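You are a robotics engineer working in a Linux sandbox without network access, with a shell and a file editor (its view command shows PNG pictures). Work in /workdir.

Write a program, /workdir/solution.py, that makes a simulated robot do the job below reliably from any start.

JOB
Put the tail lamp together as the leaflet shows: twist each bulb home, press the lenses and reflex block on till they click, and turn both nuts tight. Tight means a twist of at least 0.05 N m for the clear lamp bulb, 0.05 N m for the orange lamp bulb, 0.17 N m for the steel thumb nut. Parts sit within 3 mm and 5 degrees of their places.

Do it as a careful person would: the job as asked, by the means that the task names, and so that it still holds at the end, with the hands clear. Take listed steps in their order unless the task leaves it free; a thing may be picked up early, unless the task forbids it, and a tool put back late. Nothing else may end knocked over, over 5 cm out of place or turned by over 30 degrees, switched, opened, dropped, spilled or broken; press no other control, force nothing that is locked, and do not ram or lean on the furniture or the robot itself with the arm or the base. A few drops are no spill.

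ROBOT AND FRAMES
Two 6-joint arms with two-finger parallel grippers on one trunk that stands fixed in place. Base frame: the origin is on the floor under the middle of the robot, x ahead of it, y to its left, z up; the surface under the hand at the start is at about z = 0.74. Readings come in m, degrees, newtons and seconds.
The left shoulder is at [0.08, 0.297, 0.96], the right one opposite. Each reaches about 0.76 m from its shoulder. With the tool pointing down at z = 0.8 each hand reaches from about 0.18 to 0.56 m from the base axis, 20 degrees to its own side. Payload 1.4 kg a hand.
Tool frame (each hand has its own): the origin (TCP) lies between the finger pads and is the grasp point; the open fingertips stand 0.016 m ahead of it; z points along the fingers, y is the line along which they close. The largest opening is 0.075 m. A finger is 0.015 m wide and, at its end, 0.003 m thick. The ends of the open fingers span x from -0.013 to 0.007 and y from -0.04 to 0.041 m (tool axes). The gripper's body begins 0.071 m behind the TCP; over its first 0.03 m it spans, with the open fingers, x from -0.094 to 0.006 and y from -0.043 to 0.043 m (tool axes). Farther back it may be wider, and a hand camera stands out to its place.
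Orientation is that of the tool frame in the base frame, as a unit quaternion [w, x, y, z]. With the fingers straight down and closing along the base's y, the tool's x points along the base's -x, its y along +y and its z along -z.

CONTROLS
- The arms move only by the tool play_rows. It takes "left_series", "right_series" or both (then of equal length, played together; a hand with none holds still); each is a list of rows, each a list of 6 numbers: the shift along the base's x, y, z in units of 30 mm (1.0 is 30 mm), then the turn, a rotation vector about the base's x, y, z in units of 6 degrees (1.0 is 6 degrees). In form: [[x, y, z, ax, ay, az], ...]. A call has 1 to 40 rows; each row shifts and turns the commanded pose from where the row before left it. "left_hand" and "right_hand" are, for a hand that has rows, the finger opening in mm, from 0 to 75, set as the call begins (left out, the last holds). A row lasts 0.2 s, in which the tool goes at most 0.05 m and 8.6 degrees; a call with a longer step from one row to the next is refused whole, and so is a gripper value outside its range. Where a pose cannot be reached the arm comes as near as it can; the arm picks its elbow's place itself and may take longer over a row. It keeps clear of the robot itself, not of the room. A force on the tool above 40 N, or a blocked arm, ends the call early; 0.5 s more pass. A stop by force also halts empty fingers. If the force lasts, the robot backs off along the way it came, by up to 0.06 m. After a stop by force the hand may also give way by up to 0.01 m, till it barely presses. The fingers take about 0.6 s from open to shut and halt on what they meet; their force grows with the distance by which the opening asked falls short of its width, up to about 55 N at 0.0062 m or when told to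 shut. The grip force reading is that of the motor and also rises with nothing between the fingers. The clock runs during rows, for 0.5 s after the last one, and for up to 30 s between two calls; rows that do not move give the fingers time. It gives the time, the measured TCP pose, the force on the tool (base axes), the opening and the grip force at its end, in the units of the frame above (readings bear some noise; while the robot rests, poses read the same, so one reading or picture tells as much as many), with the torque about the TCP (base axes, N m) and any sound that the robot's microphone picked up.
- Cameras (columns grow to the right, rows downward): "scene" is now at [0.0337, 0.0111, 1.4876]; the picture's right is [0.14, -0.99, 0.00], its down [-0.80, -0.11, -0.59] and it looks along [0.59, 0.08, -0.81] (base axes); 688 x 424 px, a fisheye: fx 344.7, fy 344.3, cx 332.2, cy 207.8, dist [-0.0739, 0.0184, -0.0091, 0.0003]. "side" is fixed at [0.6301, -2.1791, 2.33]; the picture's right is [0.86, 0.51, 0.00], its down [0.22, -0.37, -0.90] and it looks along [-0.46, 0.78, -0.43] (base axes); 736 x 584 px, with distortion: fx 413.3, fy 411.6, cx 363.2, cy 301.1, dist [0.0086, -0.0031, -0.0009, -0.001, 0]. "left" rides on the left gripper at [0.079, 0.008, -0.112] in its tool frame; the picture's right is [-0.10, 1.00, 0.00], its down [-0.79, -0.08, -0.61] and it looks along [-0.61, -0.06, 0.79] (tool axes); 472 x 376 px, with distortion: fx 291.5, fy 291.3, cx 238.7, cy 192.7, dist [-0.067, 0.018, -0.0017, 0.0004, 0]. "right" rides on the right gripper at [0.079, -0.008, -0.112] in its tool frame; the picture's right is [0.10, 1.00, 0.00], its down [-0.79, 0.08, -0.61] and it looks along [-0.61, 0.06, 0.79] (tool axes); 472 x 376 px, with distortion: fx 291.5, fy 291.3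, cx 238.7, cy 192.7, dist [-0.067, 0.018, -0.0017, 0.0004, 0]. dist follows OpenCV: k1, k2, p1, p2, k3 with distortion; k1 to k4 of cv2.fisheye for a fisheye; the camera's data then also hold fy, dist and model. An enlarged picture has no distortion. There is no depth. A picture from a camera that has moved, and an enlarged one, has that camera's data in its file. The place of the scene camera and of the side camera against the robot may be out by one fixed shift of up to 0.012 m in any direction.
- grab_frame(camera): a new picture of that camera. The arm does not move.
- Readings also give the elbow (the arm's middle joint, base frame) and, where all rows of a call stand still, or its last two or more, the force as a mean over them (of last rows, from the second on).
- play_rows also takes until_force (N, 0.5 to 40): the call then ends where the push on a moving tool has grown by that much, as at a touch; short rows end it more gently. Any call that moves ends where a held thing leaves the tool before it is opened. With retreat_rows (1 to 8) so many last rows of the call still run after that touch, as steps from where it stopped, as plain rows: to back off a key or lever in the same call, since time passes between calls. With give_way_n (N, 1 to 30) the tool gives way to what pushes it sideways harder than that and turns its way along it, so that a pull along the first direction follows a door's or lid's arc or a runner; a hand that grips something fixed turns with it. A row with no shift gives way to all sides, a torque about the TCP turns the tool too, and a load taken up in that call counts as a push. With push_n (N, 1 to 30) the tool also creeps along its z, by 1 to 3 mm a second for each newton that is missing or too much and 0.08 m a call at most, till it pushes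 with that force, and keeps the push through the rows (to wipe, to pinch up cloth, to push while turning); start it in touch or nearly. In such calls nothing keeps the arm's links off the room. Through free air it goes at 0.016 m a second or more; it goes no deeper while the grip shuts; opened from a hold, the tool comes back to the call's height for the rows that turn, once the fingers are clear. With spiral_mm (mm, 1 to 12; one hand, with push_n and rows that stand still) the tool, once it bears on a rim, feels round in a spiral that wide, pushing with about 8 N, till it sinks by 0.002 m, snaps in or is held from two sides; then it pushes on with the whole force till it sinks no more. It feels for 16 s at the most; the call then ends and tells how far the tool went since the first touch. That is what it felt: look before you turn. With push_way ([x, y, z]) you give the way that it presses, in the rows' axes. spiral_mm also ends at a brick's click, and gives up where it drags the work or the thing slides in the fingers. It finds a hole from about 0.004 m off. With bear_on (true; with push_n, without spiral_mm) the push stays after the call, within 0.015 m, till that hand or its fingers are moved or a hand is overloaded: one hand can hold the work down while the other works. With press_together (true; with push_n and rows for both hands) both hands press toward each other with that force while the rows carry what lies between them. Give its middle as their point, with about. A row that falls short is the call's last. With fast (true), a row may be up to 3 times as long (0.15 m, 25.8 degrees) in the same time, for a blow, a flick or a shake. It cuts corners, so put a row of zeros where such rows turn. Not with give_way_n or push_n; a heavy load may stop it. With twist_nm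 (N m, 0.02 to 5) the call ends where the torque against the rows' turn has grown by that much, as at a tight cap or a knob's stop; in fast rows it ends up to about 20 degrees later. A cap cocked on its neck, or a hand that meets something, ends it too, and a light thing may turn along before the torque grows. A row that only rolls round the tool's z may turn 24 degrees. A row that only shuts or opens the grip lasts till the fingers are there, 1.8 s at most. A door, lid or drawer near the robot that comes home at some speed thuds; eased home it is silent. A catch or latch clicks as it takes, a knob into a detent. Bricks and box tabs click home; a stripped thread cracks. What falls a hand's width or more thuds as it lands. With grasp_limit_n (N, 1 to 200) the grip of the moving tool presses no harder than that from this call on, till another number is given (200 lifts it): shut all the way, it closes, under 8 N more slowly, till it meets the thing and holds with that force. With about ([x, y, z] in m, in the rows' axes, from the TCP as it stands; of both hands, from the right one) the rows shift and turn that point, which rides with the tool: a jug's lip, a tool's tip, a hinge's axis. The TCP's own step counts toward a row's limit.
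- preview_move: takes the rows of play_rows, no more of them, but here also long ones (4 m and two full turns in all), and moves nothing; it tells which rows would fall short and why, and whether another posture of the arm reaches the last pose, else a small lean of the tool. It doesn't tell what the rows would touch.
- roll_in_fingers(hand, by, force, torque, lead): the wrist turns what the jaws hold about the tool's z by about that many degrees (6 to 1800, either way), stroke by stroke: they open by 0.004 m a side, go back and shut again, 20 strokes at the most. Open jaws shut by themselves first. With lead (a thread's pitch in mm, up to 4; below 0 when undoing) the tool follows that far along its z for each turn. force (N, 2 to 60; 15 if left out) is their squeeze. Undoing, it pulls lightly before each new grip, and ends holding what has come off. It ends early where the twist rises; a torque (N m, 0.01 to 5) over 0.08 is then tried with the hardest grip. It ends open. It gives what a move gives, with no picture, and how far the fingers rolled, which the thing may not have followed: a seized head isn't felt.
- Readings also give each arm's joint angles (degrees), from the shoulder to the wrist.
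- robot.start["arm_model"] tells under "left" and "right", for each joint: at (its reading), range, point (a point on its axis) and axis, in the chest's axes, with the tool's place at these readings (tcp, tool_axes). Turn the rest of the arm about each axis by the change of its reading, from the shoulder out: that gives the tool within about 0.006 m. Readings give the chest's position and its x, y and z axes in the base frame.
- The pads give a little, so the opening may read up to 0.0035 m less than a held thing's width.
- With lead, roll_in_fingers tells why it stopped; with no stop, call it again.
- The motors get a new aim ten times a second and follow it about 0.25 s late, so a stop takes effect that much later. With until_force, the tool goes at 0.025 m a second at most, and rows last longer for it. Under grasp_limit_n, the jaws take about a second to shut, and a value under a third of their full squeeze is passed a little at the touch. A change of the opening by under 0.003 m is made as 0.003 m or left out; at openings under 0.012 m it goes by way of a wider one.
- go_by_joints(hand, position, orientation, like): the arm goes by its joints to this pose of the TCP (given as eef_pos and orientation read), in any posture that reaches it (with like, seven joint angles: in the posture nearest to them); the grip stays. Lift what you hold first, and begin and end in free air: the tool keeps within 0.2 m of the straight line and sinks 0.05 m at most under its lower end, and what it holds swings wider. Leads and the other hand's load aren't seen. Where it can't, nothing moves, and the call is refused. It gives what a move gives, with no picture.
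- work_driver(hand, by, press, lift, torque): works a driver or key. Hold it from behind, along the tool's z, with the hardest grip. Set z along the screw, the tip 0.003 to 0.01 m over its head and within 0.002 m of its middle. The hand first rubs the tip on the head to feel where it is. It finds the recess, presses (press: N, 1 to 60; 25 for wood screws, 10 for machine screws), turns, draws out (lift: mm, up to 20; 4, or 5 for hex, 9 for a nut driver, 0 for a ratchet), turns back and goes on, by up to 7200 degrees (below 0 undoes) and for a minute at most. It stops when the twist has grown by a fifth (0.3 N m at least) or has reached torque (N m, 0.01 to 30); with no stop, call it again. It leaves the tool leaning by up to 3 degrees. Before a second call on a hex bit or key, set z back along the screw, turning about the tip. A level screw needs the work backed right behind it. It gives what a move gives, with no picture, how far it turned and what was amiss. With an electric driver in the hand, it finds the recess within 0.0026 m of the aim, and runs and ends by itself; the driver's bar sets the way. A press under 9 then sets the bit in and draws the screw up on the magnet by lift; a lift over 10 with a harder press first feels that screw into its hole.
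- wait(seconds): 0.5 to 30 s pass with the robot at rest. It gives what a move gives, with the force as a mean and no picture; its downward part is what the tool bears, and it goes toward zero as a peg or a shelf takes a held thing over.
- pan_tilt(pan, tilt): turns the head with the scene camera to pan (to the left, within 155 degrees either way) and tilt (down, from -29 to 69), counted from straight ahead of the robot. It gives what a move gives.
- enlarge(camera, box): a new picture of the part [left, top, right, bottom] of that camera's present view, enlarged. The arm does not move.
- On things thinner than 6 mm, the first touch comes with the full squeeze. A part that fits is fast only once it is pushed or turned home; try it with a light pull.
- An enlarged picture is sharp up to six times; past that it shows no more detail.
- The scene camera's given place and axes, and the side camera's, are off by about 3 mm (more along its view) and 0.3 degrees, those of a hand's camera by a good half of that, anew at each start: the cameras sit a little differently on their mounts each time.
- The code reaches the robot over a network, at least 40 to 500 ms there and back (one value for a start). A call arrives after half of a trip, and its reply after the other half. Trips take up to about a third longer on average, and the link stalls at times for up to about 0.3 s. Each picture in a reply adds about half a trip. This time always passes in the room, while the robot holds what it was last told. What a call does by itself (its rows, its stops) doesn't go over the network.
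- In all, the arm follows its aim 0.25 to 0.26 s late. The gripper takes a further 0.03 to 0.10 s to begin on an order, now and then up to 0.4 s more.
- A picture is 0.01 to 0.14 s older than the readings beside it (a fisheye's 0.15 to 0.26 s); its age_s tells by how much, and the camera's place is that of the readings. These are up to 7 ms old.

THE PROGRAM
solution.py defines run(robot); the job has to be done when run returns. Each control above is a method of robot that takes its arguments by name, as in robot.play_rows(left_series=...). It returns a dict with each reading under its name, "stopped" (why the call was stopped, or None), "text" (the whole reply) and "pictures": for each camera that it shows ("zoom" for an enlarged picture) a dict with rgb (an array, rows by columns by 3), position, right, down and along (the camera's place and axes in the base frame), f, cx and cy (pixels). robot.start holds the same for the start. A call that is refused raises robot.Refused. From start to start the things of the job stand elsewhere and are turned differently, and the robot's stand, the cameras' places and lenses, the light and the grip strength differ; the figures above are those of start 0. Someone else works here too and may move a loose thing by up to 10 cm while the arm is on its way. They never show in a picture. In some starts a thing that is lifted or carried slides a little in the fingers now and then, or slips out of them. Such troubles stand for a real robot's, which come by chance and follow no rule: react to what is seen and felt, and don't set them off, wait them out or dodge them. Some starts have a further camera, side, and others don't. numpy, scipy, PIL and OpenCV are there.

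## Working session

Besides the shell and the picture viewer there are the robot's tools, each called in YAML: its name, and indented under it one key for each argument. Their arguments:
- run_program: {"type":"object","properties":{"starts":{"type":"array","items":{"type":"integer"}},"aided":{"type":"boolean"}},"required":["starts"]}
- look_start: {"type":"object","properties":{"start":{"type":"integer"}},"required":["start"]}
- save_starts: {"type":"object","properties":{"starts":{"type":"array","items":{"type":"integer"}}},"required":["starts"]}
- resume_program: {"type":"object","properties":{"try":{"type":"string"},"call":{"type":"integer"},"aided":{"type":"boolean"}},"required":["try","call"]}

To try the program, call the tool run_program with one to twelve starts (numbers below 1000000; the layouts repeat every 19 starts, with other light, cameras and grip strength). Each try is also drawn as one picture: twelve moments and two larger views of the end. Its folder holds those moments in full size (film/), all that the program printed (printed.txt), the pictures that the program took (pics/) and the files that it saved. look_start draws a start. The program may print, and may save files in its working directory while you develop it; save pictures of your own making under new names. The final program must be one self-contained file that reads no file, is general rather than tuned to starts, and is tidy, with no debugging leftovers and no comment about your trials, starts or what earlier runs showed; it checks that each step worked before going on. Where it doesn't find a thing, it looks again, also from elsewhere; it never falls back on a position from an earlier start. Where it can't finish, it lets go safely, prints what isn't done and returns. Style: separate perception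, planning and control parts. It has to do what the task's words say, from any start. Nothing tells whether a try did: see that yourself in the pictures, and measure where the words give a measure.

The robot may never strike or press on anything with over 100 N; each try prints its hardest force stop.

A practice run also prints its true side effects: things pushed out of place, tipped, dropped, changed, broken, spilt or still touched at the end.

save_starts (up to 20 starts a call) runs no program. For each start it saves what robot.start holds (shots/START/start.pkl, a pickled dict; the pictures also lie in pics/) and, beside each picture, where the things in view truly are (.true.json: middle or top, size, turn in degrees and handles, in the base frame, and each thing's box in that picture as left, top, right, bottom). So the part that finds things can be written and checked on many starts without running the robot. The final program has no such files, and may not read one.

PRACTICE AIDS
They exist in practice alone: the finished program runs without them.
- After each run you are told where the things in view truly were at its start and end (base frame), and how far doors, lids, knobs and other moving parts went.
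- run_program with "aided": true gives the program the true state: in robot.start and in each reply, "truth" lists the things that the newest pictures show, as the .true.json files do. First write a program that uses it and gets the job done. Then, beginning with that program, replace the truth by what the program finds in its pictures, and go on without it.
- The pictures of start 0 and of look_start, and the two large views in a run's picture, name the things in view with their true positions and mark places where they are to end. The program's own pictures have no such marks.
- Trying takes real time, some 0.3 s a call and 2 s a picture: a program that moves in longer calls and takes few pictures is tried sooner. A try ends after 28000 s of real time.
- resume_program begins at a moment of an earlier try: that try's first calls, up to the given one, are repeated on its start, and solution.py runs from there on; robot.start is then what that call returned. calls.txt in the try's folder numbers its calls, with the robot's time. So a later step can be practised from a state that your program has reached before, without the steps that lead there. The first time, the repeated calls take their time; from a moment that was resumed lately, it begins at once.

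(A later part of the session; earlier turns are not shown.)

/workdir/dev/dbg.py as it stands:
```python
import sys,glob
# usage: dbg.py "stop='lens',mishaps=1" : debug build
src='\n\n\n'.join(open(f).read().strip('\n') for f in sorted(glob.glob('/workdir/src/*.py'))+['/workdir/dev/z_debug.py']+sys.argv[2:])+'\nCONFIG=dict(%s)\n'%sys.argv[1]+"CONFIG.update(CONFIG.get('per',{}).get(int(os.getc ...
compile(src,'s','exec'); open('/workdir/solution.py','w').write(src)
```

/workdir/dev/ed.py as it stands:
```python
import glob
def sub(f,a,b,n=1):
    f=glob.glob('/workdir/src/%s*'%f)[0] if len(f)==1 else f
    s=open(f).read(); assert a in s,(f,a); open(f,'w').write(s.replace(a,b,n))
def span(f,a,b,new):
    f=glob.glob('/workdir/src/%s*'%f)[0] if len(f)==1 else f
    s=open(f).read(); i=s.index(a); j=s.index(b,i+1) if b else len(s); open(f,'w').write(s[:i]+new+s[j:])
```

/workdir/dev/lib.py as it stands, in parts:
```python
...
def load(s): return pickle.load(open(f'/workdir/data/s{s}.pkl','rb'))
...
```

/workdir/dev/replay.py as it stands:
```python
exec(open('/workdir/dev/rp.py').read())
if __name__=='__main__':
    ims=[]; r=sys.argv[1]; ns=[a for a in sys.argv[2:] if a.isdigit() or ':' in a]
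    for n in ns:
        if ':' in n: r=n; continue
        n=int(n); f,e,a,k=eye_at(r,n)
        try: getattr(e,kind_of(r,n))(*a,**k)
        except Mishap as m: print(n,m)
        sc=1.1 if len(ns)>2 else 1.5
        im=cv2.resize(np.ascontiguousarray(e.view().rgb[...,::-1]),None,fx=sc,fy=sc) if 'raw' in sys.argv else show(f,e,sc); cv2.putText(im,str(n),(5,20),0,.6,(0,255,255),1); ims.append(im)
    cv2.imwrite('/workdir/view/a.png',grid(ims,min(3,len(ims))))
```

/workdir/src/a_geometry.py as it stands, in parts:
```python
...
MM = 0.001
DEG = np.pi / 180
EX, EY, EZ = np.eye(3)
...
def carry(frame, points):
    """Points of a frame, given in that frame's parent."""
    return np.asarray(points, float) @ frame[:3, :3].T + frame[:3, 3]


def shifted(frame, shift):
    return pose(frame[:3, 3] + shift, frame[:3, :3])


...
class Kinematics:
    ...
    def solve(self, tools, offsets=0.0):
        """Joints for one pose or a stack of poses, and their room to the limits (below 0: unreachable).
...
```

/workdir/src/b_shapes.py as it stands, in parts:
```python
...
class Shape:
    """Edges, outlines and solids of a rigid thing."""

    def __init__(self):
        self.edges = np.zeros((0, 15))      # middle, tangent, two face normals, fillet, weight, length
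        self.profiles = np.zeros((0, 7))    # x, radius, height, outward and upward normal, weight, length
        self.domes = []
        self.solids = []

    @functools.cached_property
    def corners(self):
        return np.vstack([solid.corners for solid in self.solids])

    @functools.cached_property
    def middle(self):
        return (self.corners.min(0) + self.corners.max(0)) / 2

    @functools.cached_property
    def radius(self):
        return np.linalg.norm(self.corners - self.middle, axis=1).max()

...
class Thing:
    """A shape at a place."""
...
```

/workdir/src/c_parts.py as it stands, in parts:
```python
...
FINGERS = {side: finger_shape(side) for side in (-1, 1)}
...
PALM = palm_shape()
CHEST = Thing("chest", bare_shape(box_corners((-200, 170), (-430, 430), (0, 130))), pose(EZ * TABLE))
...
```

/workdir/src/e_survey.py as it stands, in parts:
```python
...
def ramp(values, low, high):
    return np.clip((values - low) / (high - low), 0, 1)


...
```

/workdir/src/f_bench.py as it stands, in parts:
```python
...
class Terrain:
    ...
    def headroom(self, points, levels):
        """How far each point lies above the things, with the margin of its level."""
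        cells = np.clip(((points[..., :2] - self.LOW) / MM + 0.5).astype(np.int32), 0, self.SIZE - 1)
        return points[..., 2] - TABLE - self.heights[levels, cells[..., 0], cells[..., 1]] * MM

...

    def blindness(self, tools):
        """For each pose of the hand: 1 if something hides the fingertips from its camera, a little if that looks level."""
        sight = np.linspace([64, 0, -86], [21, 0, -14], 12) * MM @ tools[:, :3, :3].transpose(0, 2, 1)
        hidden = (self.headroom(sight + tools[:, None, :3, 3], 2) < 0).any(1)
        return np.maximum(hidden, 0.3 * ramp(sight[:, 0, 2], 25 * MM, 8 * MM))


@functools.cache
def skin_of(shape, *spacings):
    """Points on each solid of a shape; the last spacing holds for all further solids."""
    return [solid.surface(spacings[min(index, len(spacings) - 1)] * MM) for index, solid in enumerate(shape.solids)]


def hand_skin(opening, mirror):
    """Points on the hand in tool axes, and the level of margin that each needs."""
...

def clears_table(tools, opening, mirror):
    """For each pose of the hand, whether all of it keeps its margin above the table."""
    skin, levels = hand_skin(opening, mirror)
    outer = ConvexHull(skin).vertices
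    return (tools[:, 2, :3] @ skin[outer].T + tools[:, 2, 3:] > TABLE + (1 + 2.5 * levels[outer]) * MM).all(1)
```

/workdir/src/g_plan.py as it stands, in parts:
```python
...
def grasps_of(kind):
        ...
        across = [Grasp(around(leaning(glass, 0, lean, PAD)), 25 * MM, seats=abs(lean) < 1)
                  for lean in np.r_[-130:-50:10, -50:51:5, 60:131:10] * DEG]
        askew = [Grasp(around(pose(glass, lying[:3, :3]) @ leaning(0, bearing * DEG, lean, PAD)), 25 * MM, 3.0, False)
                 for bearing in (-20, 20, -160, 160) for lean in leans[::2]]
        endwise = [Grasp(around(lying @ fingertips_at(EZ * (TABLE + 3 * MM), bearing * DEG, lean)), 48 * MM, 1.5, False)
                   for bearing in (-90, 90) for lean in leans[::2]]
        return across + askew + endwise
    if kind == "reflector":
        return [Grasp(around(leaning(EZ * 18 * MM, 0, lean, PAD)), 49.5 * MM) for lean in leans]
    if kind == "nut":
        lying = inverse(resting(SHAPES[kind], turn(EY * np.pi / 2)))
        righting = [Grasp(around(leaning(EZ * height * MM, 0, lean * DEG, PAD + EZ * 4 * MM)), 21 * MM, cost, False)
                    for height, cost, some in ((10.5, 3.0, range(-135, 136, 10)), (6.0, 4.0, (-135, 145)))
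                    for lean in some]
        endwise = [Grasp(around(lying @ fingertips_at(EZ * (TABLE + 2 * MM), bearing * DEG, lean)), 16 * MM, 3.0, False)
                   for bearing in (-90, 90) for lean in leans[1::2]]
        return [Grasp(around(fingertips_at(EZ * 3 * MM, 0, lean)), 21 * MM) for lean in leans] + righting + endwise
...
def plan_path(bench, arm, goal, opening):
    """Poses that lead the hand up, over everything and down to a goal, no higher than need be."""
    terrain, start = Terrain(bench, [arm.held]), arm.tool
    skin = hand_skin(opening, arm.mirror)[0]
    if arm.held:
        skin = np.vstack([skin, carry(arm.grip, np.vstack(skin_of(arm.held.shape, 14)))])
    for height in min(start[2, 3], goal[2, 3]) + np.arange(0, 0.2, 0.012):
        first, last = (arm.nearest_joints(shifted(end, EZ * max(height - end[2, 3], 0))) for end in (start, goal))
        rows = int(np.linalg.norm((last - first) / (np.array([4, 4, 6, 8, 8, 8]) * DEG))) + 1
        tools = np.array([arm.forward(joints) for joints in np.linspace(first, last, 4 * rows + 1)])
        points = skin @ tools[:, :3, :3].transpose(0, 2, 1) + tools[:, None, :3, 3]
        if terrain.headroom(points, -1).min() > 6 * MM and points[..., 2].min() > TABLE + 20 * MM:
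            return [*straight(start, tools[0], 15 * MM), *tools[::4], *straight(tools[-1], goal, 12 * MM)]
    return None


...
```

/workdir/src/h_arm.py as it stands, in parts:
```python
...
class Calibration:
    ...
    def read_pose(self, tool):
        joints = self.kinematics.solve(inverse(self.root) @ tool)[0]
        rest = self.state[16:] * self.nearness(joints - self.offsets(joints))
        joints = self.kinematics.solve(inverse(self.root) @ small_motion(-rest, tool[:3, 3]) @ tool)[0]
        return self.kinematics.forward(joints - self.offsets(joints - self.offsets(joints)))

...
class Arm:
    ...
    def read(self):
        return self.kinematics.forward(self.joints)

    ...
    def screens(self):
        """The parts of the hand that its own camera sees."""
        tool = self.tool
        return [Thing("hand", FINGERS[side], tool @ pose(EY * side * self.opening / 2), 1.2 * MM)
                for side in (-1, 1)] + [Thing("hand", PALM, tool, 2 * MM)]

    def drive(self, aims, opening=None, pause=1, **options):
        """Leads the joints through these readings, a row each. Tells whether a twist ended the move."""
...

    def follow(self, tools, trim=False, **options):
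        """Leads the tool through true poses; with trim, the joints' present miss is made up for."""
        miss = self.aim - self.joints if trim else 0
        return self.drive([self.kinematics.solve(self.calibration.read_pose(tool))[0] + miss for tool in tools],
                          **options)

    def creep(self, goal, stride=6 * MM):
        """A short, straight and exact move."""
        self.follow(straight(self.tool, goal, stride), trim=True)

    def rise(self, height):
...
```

run_program:
  starts: [124,143,97,101]
  aided: true

```text
start 124: the program ran to its end; ended at 446 s after 232 calls; force stops 0; side effects: none; picture: runs/038_start124/film.png
truly, at the start (base frame, m): lamp back plate middle [0.58, -0.018, 0.758], turned -46.0 degrees; lamp reflector middle [0.351, 0.162, 0.751], turned 50.0 degrees; lamp reflector middle [0.186, 0.153, 0.751], turned 133.0 degrees; lamp reflector middle [0.295, 0.253, 0.751], turned -20.0 degrees; lamp reflector middle [0.351, -0.04, 0.751], turned 31.0 degrees; lamp rim middle [0.618, 0.085, 0.746], turned -46.0 degrees; clear lamp bulb middle [0.561, -0.29, 0.75], turned -75.0 degrees; orange lamp bulb middle [0.291, 0.086, 0.751], turned -146.0 degrees; clear lamp bulb middle [0.413, -0.074, 0.751], turned 127.0 degrees; clear lamp bulb middle [0.305, 0.018, 0.751], turned 163.0 degrees; red lens middle [0.791, -0.149, 0.769], turned 13.0 degrees; orange lens middle [0.63, -0.239, 0.769], turned 152.0 degrees; clear lens middle [0.538, -0.185, 0.769], turned 152.0 degrees; red lens middle [0.743, -0.278, 0.769], turned -120.0 degrees; red reflex block middle [0.72, -0.383, 0.753], turned 46.0 degrees; steel thumb nut middle [0.434, 0.263, 0.748], turned -34.0 degrees
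truly, at the end (base frame, m): lamp back plate middle [0.418, 0.131, 0.758], turned -45.0 degrees; lamp reflector middle [0.384, 0.165, 0.769], turned 52.0 degrees; lamp reflector middle [0.186, 0.153, 0.751], turned 133.0 degrees; lamp reflector middle [0.339, 0.21, 0.769], turned -25.0 degrees; lamp reflector middle [0.429, 0.119, 0.769], turned 54.0 degrees; lamp rim middle [0.618, 0.085, 0.746], turned -46.0 degrees; clear lamp bulb middle [0.561, -0.29, 0.75], turned -75.0 degrees; orange lamp bulb middle [0.291, 0.086, 0.751], turned -146.0 degrees; clear lamp bulb middle [0.413, -0.074, 0.751], turned 126.0 degrees; clear lamp bulb middle [0.305, 0.018, 0.751], turned 163.0 degrees; red lens middle [0.791, -0.149, 0.769], turned 13.0 degrees; orange lens middle [0.63, -0.239, 0.769], turned 152.0 degrees; clear lens middle [0.538, -0.185, 0.769], turned 152.0 degrees; red lens middle [0.743, -0.278, 0.769], turned -120.0 degrees; red reflex block middle [0.72, -0.383, 0.753], turned 46.0 degrees; steel thumb nut middle [0.434, 0.263, 0.748], turned -34.0 degrees
Mishap: a pose is out of reach.
Mishap: a pose is out of reach.
Mishap: a pose is out of reach.
Mishap: a pose is out of reach.
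Mishap: a pose is out of reach.
Mishap: the reflector does not show where it should be.
Mishap: a pose is out of reach.

start 143: the program ran to its end; ended at 454 s after 260 calls; force stops 0; side effects: none; picture: runs/038_start143/film.png
truly, at the start (base frame, m): lamp back plate middle [0.58, -0.018, 0.758], turned -46.0 degrees; lamp reflector middle [0.351, 0.162, 0.751], turned 50.0 degrees; lamp reflector middle [0.186, 0.153, 0.751], turned 133.0 degrees; lamp reflector middle [0.295, 0.253, 0.751], turned -20.0 degrees; lamp reflector middle [0.351, -0.04, 0.751], turned 31.0 degrees; lamp rim middle [0.618, 0.085, 0.746], turned -46.0 degrees; clear lamp bulb middle [0.561, -0.29, 0.75], turned -75.0 degrees; orange lamp bulb middle [0.291, 0.086, 0.751], turned -146.0 degrees; clear lamp bulb middle [0.413, -0.074, 0.751], turned 127.0 degrees; clear lamp bulb middle [0.305, 0.018, 0.751], turned 163.0 degrees; red lens middle [0.791, -0.149, 0.769], turned 13.0 degrees; orange lens middle [0.63, -0.239, 0.769], turned 152.0 degrees; clear lens middle [0.538, -0.185, 0.769], turned 152.0 degrees; red lens middle [0.743, -0.278, 0.769], turned -120.0 degrees; red reflex block middle [0.72, -0.383, 0.753], turned 46.0 degrees; steel thumb nut middle [0.434, 0.263, 0.748], turned -34.0 degrees
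truly, at the end (base frame, m): lamp back plate middle [0.422, 0.131, 0.758], turned -52.0 degrees; lamp reflector middle [0.393, 0.169, 0.769], turned 48.0 degrees; lamp reflector middle [0.186, 0.153, 0.751], turned 133.0 degrees; lamp reflector middle [0.354, 0.219, 0.769], turned -22.0 degrees; lamp reflector middle [0.433, 0.118, 0.769], turned 54.0 degrees; lamp rim middle [0.618, 0.085, 0.746], turned -46.0 degrees; clear lamp bulb middle [0.561, -0.29, 0.75], turned -75.0 degrees; orange lamp bulb middle [0.291, 0.086, 0.751], turned -146.0 degrees; clear lamp bulb middle [0.413, -0.074, 0.751], turned 126.0 degrees; clear lamp bulb middle [0.305, 0.018, 0.751], turned 163.0 degrees; red lens middle [0.791, -0.149, 0.769], turned 13.0 degrees; orange lens middle [0.63, -0.239, 0.769], turned 152.0 degrees; clear lens middle [0.538, -0.185, 0.769], turned 152.0 degrees; red lens middle [0.743, -0.278, 0.769], turned -120.0 degrees; red reflex block middle [0.72, -0.383, 0.753], turned 46.0 degrees; steel thumb nut middle [0.434, 0.263, 0.748], turned -34.0 degrees
Mishap: the reflector does not show where it should be.
Mishap: the reflector does not show where it should be.
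Mishap: the reflector does not show where it should be.
Mishap: a pose is out of reach.
Mishap: a pose is out of reach.
Mishap: the reflector does not show where it should be.
Mishap: a pose is out of reach.

start 97: the program ran to its end; ended at 1745 s after 1162 calls; force stops 0; side effects: none; picture: runs/038_start97/film.png
truly, at the start (base frame, m): lamp back plate middle [0.545, -0.119, 0.758], turned -89.0 degrees; lamp reflector middle [0.657, 0.176, 0.751], turned 0.0 degrees; lamp reflector middle [0.389, 0.147, 0.751], turned 49.0 degrees; lamp reflector middle [0.58, 0.21, 0.751], turned 64.0 degrees; lamp reflector middle [0.44, 0.242, 0.751], turned 97.0 degrees; lamp rim middle [0.643, -0.134, 0.746], turned -90.0 degrees; clear lamp bulb middle [0.358, -0.284, 0.751], turned -131.0 degrees; orange lamp bulb middle [0.469, -0.085, 0.751], turned 128.0 degrees; clear lamp bulb middle [0.353, -0.066, 0.751], turned -142.0 degrees; clear lamp bulb middle [0.371, -0.15, 0.751], turned -65.0 degrees; red lens middle [0.504, -0.399, 0.769], turned -27.0 degrees; orange lens middle [0.445, -0.227, 0.769], turned -151.0 degrees; clear lens middle [0.41, -0.424, 0.769], turned 116.0 degrees; red lens middle [0.602, -0.416, 0.769], turned -174.0 degrees; red reflex block middle [0.438, -0.319, 0.753], turned 60.0 degrees; steel thumb nut middle [0.572, 0.322, 0.748], turned -30.0 degrees
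truly, at the end (base frame, m): lamp back plate middle [0.527, -0.114, 0.758], turned -94.0 degrees; lamp reflector middle [0.525, -0.13, 0.769], turned -53.0 degrees; lamp reflector middle [0.521, -0.193, 0.769], turned 4.0 degrees; lamp reflector middle [0.535, -0.002, 0.769], turned 72.0 degrees; lamp rim middle [0.527, -0.114, 0.758], turned -94.0 degrees; red lens middle [0.521, -0.194, 0.781], turned 85.0 degrees; orange lens middle [0.53, -0.066, 0.781], turned -94.0 degrees; clear lens middle [0.525, -0.13, 0.781], turned 176.0 degrees; red lens middle [0.535, -0.002, 0.781], turned -94.0 degrees; red reflex block middle [0.517, -0.24, 0.765], turned 85.0 degrees; steel thumb nut middle [0.539, 0.054, 0.772], turned -133.0 degrees; steel thumb nut middle [0.514, -0.281, 0.772], turned 89.0 degrees

start 101: the program ran to its end; ended at 2162 s after 1216 calls; force stops 0; side effects: none; picture: runs/038_start101/film.png
truly, at the start (base frame, m): lamp back plate middle [0.535, -0.05, 0.758], turned -90.0 degrees; lamp reflector middle [0.374, 0.003, 0.751], turned -5.0 degrees; lamp reflector middle [0.468, 0.242, 0.751], turned 72.0 degrees; lamp reflector middle [0.333, 0.129, 0.751], turned 46.0 degrees; lamp reflector middle [0.413, 0.32, 0.751], turned 18.0 degrees; lamp rim middle [0.649, -0.001, 0.746], turned 89.0 degrees; clear lamp bulb middle [0.346, -0.179, 0.751], turned -22.0 degrees; orange lamp bulb middle [0.448, -0.132, 0.751], turned -94.0 degrees; clear lamp bulb middle [0.383, -0.149, 0.751], turned -144.0 degrees; clear lamp bulb middle [0.407, 0.141, 0.751], turned -151.0 degrees; red lens middle [0.412, -0.325, 0.769], turned 17.0 degrees; orange lens middle [0.677, -0.322, 0.769], turned -1.0 degrees; clear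 lens middle [0.503, -0.285, 0.769], turned 100.0 degrees; red lens middle [0.616, -0.45, 0.769], turned 11.0 degrees; red reflex block middle [0.441, -0.209, 0.753], turned -99.0 degrees; steel thumb nut middle [0.385, 0.389, 0.748], turned -72.0 degrees
truly, at the end (base frame, m): lamp back plate middle [0.529, -0.038, 0.758], turned -99.0 degrees; lamp reflector middle [0.517, -0.117, 0.769], turned -32.0 degrees; lamp reflector middle [0.547, 0.073, 0.769], turned 42.0 degrees; lamp reflector middle [0.527, -0.054, 0.769], turned 8.0 degrees; lamp reflector middle [0.537, 0.01, 0.769], turned -40.0 degrees; lamp rim middle [0.53, -0.039, 0.758], turned -100.0 degrees; clear lamp bulb middle [0.548, 0.072, 0.782], turned 13.0 degrees; orange lamp bulb middle [0.537, 0.009, 0.782], turned 32.0 degrees; clear lamp bulb middle [0.516, -0.117, 0.782], turned 107.0 degrees; clear lamp bulb middle [0.527, -0.054, 0.782], turned 48.0 degrees; red lens middle [0.516, -0.117, 0.781], turned 80.0 degrees; orange lens middle [0.537, 0.009, 0.781], turned 80.0 degrees; clear lens middle [0.527, -0.054, 0.781], turned 80.0 degrees; red lens middle [0.548, 0.072, 0.781], turned 81.0 degrees; red reflex block middle [0.509, -0.163, 0.765], turned -100.0 degrees; steel thumb nut middle [0.502, -0.204, 0.772], turned -34.0 degrees
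Mishap: the right hand has no free way.
```

```bash
cd /workdir && dev/sum.sh 038
```

```text
== 038_start101
 |31 Rref 20>20 m.s. |66 Rref 25>25 m.s. |101 Lref 25>25 m. |131 Lref 30>30 m. |163 Rbul 40>-40 m.s. twT |215 Lbul 40>-40 m. twT |266 Lbul -35>45 m.s. twT |318 Rbul -30>50 m.s. twT |379 Rlen 25>25 m. m.!p |430 Rlen 40>40 m. m.s.!p |478 Rlen 20>20 m. m.!p |519 Rlen 40>40t |542 Llen 25>25 m. m.!p |591 Rblo 30>30 m.s.!p |640 Rrim 35>35t |658 Rrim 0>0t |678 Rrim 10>10 **689 the right hand has no free way** |699 Rrim 30>30 m. |733 Lnut 35>35 m. tw~34T |1032 drag F:nut |1054 Lnut 40>40t |1075 Rnut 10>10 m. tw~10T
END 1216 t=2162 undone 0 real 2395 cpu 138
== 038_start124
 |31 Lref 0>0t |49 Lref 0>0t |67 Rpla 35>35t |88 Lref 0>0 m. |118 Lref 0>0 m.s. |148 Lref 5>5 m.s. |189 Lref -10>-10(191 ["left hand out of reach, approached as) **191 a pose is out of reach** |195 Lref -10>-10(196 ["left hand out of reach, approached as) **196 a pose is out of reach** |199 Lref -10>-10(201 ["left hand out of reach, approached as) **201 a pose is out of reach** |205 Lref -10>-10(206 ["left hand out of reach, approached as) **206 a pose is out of reach** |209 Lref -10>-10(210 ["left hand out of reach, approached as) **210 a pose is out of reach** |213 Lref -10>-10 F:ref **216 the reflector does not show where it should be** |227 Lref -10>-10(228 ["left hand out of reach, approached as) **228 a pose is out of reach** |231 Lref -10>-10(232 ["left hand out of reach, approached as) **232 a pose is out of reach**
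END 232 t=446 undone 13 real 377 cpu 46
== 038_start143
 |31 Lref 0>0t |51 Lref 0>0t |69 Rpla 35>35t |90 Lref 0>0 m. |122 Lref 0>0 m. |150 Lref 5>5 m. |187 Lref -10>-10 F:ref **190 the reflector does not show where it should be** |201 Lref -10>-10 F:ref **204 the reflector does not show where it should be** |215 Lref -10>-10 F:ref **218 the reflector does not show where it should be** |229 Lref -10>-10(230 ["left hand out of reach, approached as) **230 a pose is out of reach** |233 Lref -10>-10(234 ["left hand out of reach, approached as) **234 a pose is out of reach** |237 Lref -10>-10 F:ref **240 the reflector does not show where it should be** |251 Lref -10>-10(253 ["left hand out of reach, approached as) **253 a pose is out of reach** |257 Lref -10>-10 F:ref **260 the reflector does not show where it should be**
END 260 t=454 undone 13 real 375 cpu 48
== 038_start97
 |31 Rref 25>25 m. |64 Lref 30>30 m.s. |100 Lref 40>40 m.s. |132 Lref 45>45 m.s. |169 Rbul 20>20t |188 Lbul -35>45 m. twT |235 Rbul 40>-40 m.s. twT |288 Lbul 40>-40 m.s. twT |345 Rbul 10>10t |369 Rbul 40>-40 m. twT |420 Rlen 15>15 m. m.!p |473 Rlen 25>25 m. m.s.!p |520 Rlen 10>10 m. m.!p |573 Rlen 40>40 m. m.!p |626 Rblo 30>30 m.s.!p |668 Rrim 30>30 m. |704 Lnut 35>35 m. tw~29T |999 Lnut 45>45t |1023 Rnut 10>10 m.s. tw~10T
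END 1162 t=1745 undone 0 real 2121 cpu 138
```

```bash
cd /workdir && dev/lg 038:124 189 228 | cut -c1-250; dev/lg 038:143 187 204 | cut -c1-200; python dev/replay.py 038:143 190 204 218 && echo ok
```

```text
189 take_stock calls 2 missing [] head [29.7 3.1 1479.3] real 281 cpu 36
189 PICK left grey reflector [190.1 158.5 751.3] lean -10 > -10 TAIL reflector cost 6.1 q [-40.7 21.4 138.6 29. -5.4 -30.5]
191 !! ["left hand out of reach, approached as far as the arm can: row 2 (row 2: the arm would meet the robot's body; short by 0.008 m and 0.0 degrees)"]
191 MISHAP a pose is out of reach
195 take_stock calls 2 missing [] head [29.7 3.1 1479.3] real 293 cpu 37
195 PICK left grey reflector [190.1 158.7 751.3] lean -10 > -10 TAIL reflector cost 6.1 q [-35.9 18.7 143. 25.7 -7.4 -45.7]
196 !! ["left hand out of reach, approached as far as the arm can: row 39 (row 39: the arm would meet the robot's body; short by 0.011 m and 0.0 degrees)"]
196 MISHAP a pose is out of reach
199 take_stock calls 2 missing [] head [29.7 3.1 1479.3] real 304 cpu 38
199 PICK left grey reflector [190.1 158.5 751.3] lean -10 > -10 TAIL reflector cost 8.1 q [-40.7 21.4 138.7 29. -5.4 -30.6]
201 !! ["left hand out of reach, approached as far as the arm can: row 3 (row 3: the arm would meet the robot's body; short by 0.004 m and 0.0 degrees)"]
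201 MISHAP a pose is out of reach
205 take_stock calls 2 missing [] head [29.7 3.1 1479.3] real 317 cpu 39
205 PICK left grey reflector [190.1 158.7 751.3] lean -10 > -10 TAIL reflector cost 8.1 q [-35.9 18.6 143.1 25.7 -7.4 -45.7]
206 !! ["left hand out of reach, approached as far as the arm can: row 39 (row 39: the arm would meet the robot's body; short by 0.005 m and 0.0 degrees)"]
206 MISHAP a pose is out of reach
209 take_stock calls 2 missing [] head [29.7 3.1 1479.3] real 328 cpu 41
209 PICK left grey reflector [190.1 158.5 751.3] lean -10 > -10 TAIL reflector cost 10.1 q [-40.7 21.4 138.7 29. -5.4 -30.6]
210 !! ["left hand out of reach, approached as far as the arm can: row 40 (row 40: the arm would meet the robot's body; short by 0.006 m and 0.0 degrees)"]
210 MISHAP a pose is out of reach
213 take_stock calls 2 missing [] head [29.7 3.1 1479.3] real 340 cpu 42
213 PICK left grey reflector [190.1 158.7 751.3] lean -10 > -10 TAIL reflector cost 10.1 q [-35.9 18.7 143.1 25.7 -7.4 -45.7]
216 FORGET grey reflector [190.1 158.7 751.3]
216 locate l reflector x5 sup 0.41/0.11 n185 [0. 0. 0.] [0. 0. 0.] slide [0.7 -0.1 0. 0.2] FAIL
216 MISHAP the reflector does not show where it should be
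227 take_stock calls 8 missing [] head [29.7 3.1 1479.3] real 360 cpu 44
227 PICK left grey reflector [190. 158.4 751.3] lean -10 > -10 TAIL reflector cost 12.1 q [-40.7 21.4 138.7 29. -5.4 -30.6]
228 !! ["left hand out of reach, approached as far as the arm can: row 40 (row 40: the arm would meet the robot's body; short by 0.005 m and 0.0 degrees)"]
228 MISHAP a pose is out of reach
187 take_stock calls 2 missing [] head [32.2 4.2 1476.6] real 256 cpu 35
187 PICK left grey reflector [192.5 160.3 751.3] lean -10 > -10 TAIL reflector cost 6.0 q [-40.9 21.5 138.7 28.8 -5.4 -30.4]
190 FORGET grey reflector [192.5 160.3 751.3]
190 locate l reflector x5 sup 0.34/0.20 n180 [0. 0. 0.] [0. 0. 0.] slide [1.3 0.4 0. 0.3] FAIL
190 MISHAP the reflector does not show where it should be
201 take_stock calls 8 missing [] head [32.2 4.2 1476.6] real 275 cpu 37
201 PICK left grey reflector [192. 160.3 751.3] lean -10 > -10 TAIL reflector cost 6.1 q [-36.2 18.7 143.1 25.5 -7.4 -45.6]
204 FORGET grey reflector [192. 160.3 751.3]
204 locate l reflector x5 sup 0.47/0.18 n177 [0. 0. 0.] [0. 0. 0.] slide [1.2 -0.1 0. 0.] FAIL
204 MISHAP the reflector does not show where it should be
190 the reflector does not show where it should be
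204 the reflector does not show where it should be
218 the reflector does not show where it should be
ok
```

View /workdir/view/a.png

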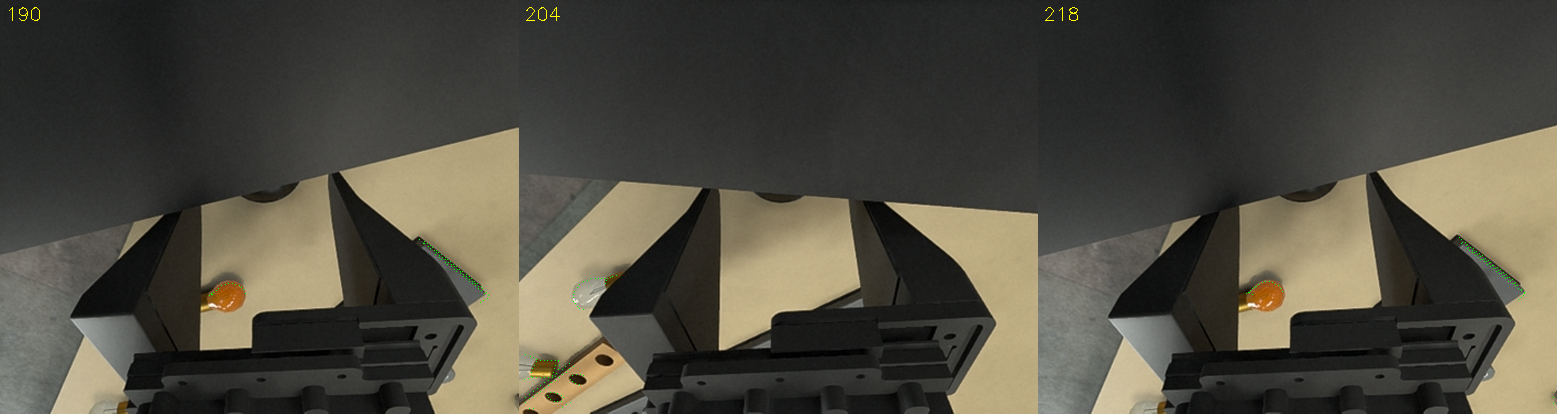

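```bash
cd /workdir && cat > /tmp/k3.py <<'E'
exec(open('/workdir/dev/lib.py').read())
import re
D=pickle.load(open('/workdir/runs/036_start10/keep.pkl','rb')); R=[]
for Ts,t in D:
    m=re.search(r"\(row (\d+): the arm would meet the robot's body; short by (\S+) m",t)
    if m and m[1]!='1': R.append(shifted(Ts[int(m[1])-1],EX*float(m[2])))
fing=np.vstack([p+EY*s*.0375 for s in(-1,1) for p in skin_of(FINGERS[s],2)])
P=np.vstack([carry(T,fing) for T in R if T[0,3]>.12])
for z in np.arange(.74,.80,.005): s=(P[:,2]>z)&(P[:,2]<z+.005); print('%.3f %.0f'%(z,P[s,0].min()*1e3),end=' | ')
print()
for T in R:
    Q=carry(T,fing); lo=Q[Q[:,2]<.8]
    if len(lo) and lo[:,0].min()<.161: print((lo[lo[:,0].argmin()]*1e3).round(),'lean %.0f'%(np.arctan2(-T[2,0],-T[2,2])/DEG),[round(Q[(Q[:,2]>z)&(Q[:,2]<.86),0].min()*1e3) for z in(.76,.77,.78,.79,.8,.82)])
E
python /tmp/k3.py; dev/lg 038:101 640 700 'PICK|MISHAP|inspect|INSERT' | cut -c1-200
```

```text
0.740 171 | 0.745 155 | 0.750 155 | 0.755 150 | 0.760 151 | 0.765 153 | 0.770 155 | 0.775 158 | 0.780 159 | 0.785 162 | 0.790 163 | 0.795 163 | 0.800 164 | 
[155. 143. 749.] lean -17 [157, 159, 161, 163, 164, 168]
[159.  37. 757.] lean -16 [160, 161, 162, 163, 164, 165]
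[161. 191. 778.] lean -23 [161, 161, 161, 163, 164, 166]
[150.  65. 758.] lean -25 [151, 155, 159, 163, 167, 174]
640 PICK right grey rim [658.7 -1.9 745.8] lean 35 > 35 [440. -420.] cost 13.7 q [15.1 68.5 54.7 23.9 -9. 13.8]
649 inspect rim x1 sup 0.98 [-0.5 0.4 0.2] [-0. -0.1 0.] op 40.5 T[-52.4 107.1 14.] tilt 2 est[-50.8 107.5 13.5] 
658 PICK right grey rim [441.8 -419. 745.8] lean 0 > 0 [560. -300.] cost 8.3 q [6.3 48.5 90.4 42.2 0.3 6.5]
669 inspect rim x1 sup 0.98 [0.2 0. -0.4] [0. 0.2 0.] op 42.6 T[387.4 -35.8 25.] tilt 1 est[389.3 -35. 26.3] 
678 PICK right grey rim [560. -300.6 745.8] lean 10 > 10 lamp rim cost 5.1 q [-1.4 32.7 118.1 29.9 -9.9 88.6]
689 inspect rim x1 sup 0.96 [-0.3 0.4 0.4] [-0. -0.1 0.] op 42.6 T[254.8 53.5 20.] tilt 2 est[256. 54.3 20.] 
689 INSERT right lamp rim
689 MISHAP the right hand has no free way
699 PICK right grey rim [560.1 -299. 745.8] lean 30 > 30 lamp rim cost 5.7 q [1.9 31.2 122.8 19.4 -28.9 74.7]
```

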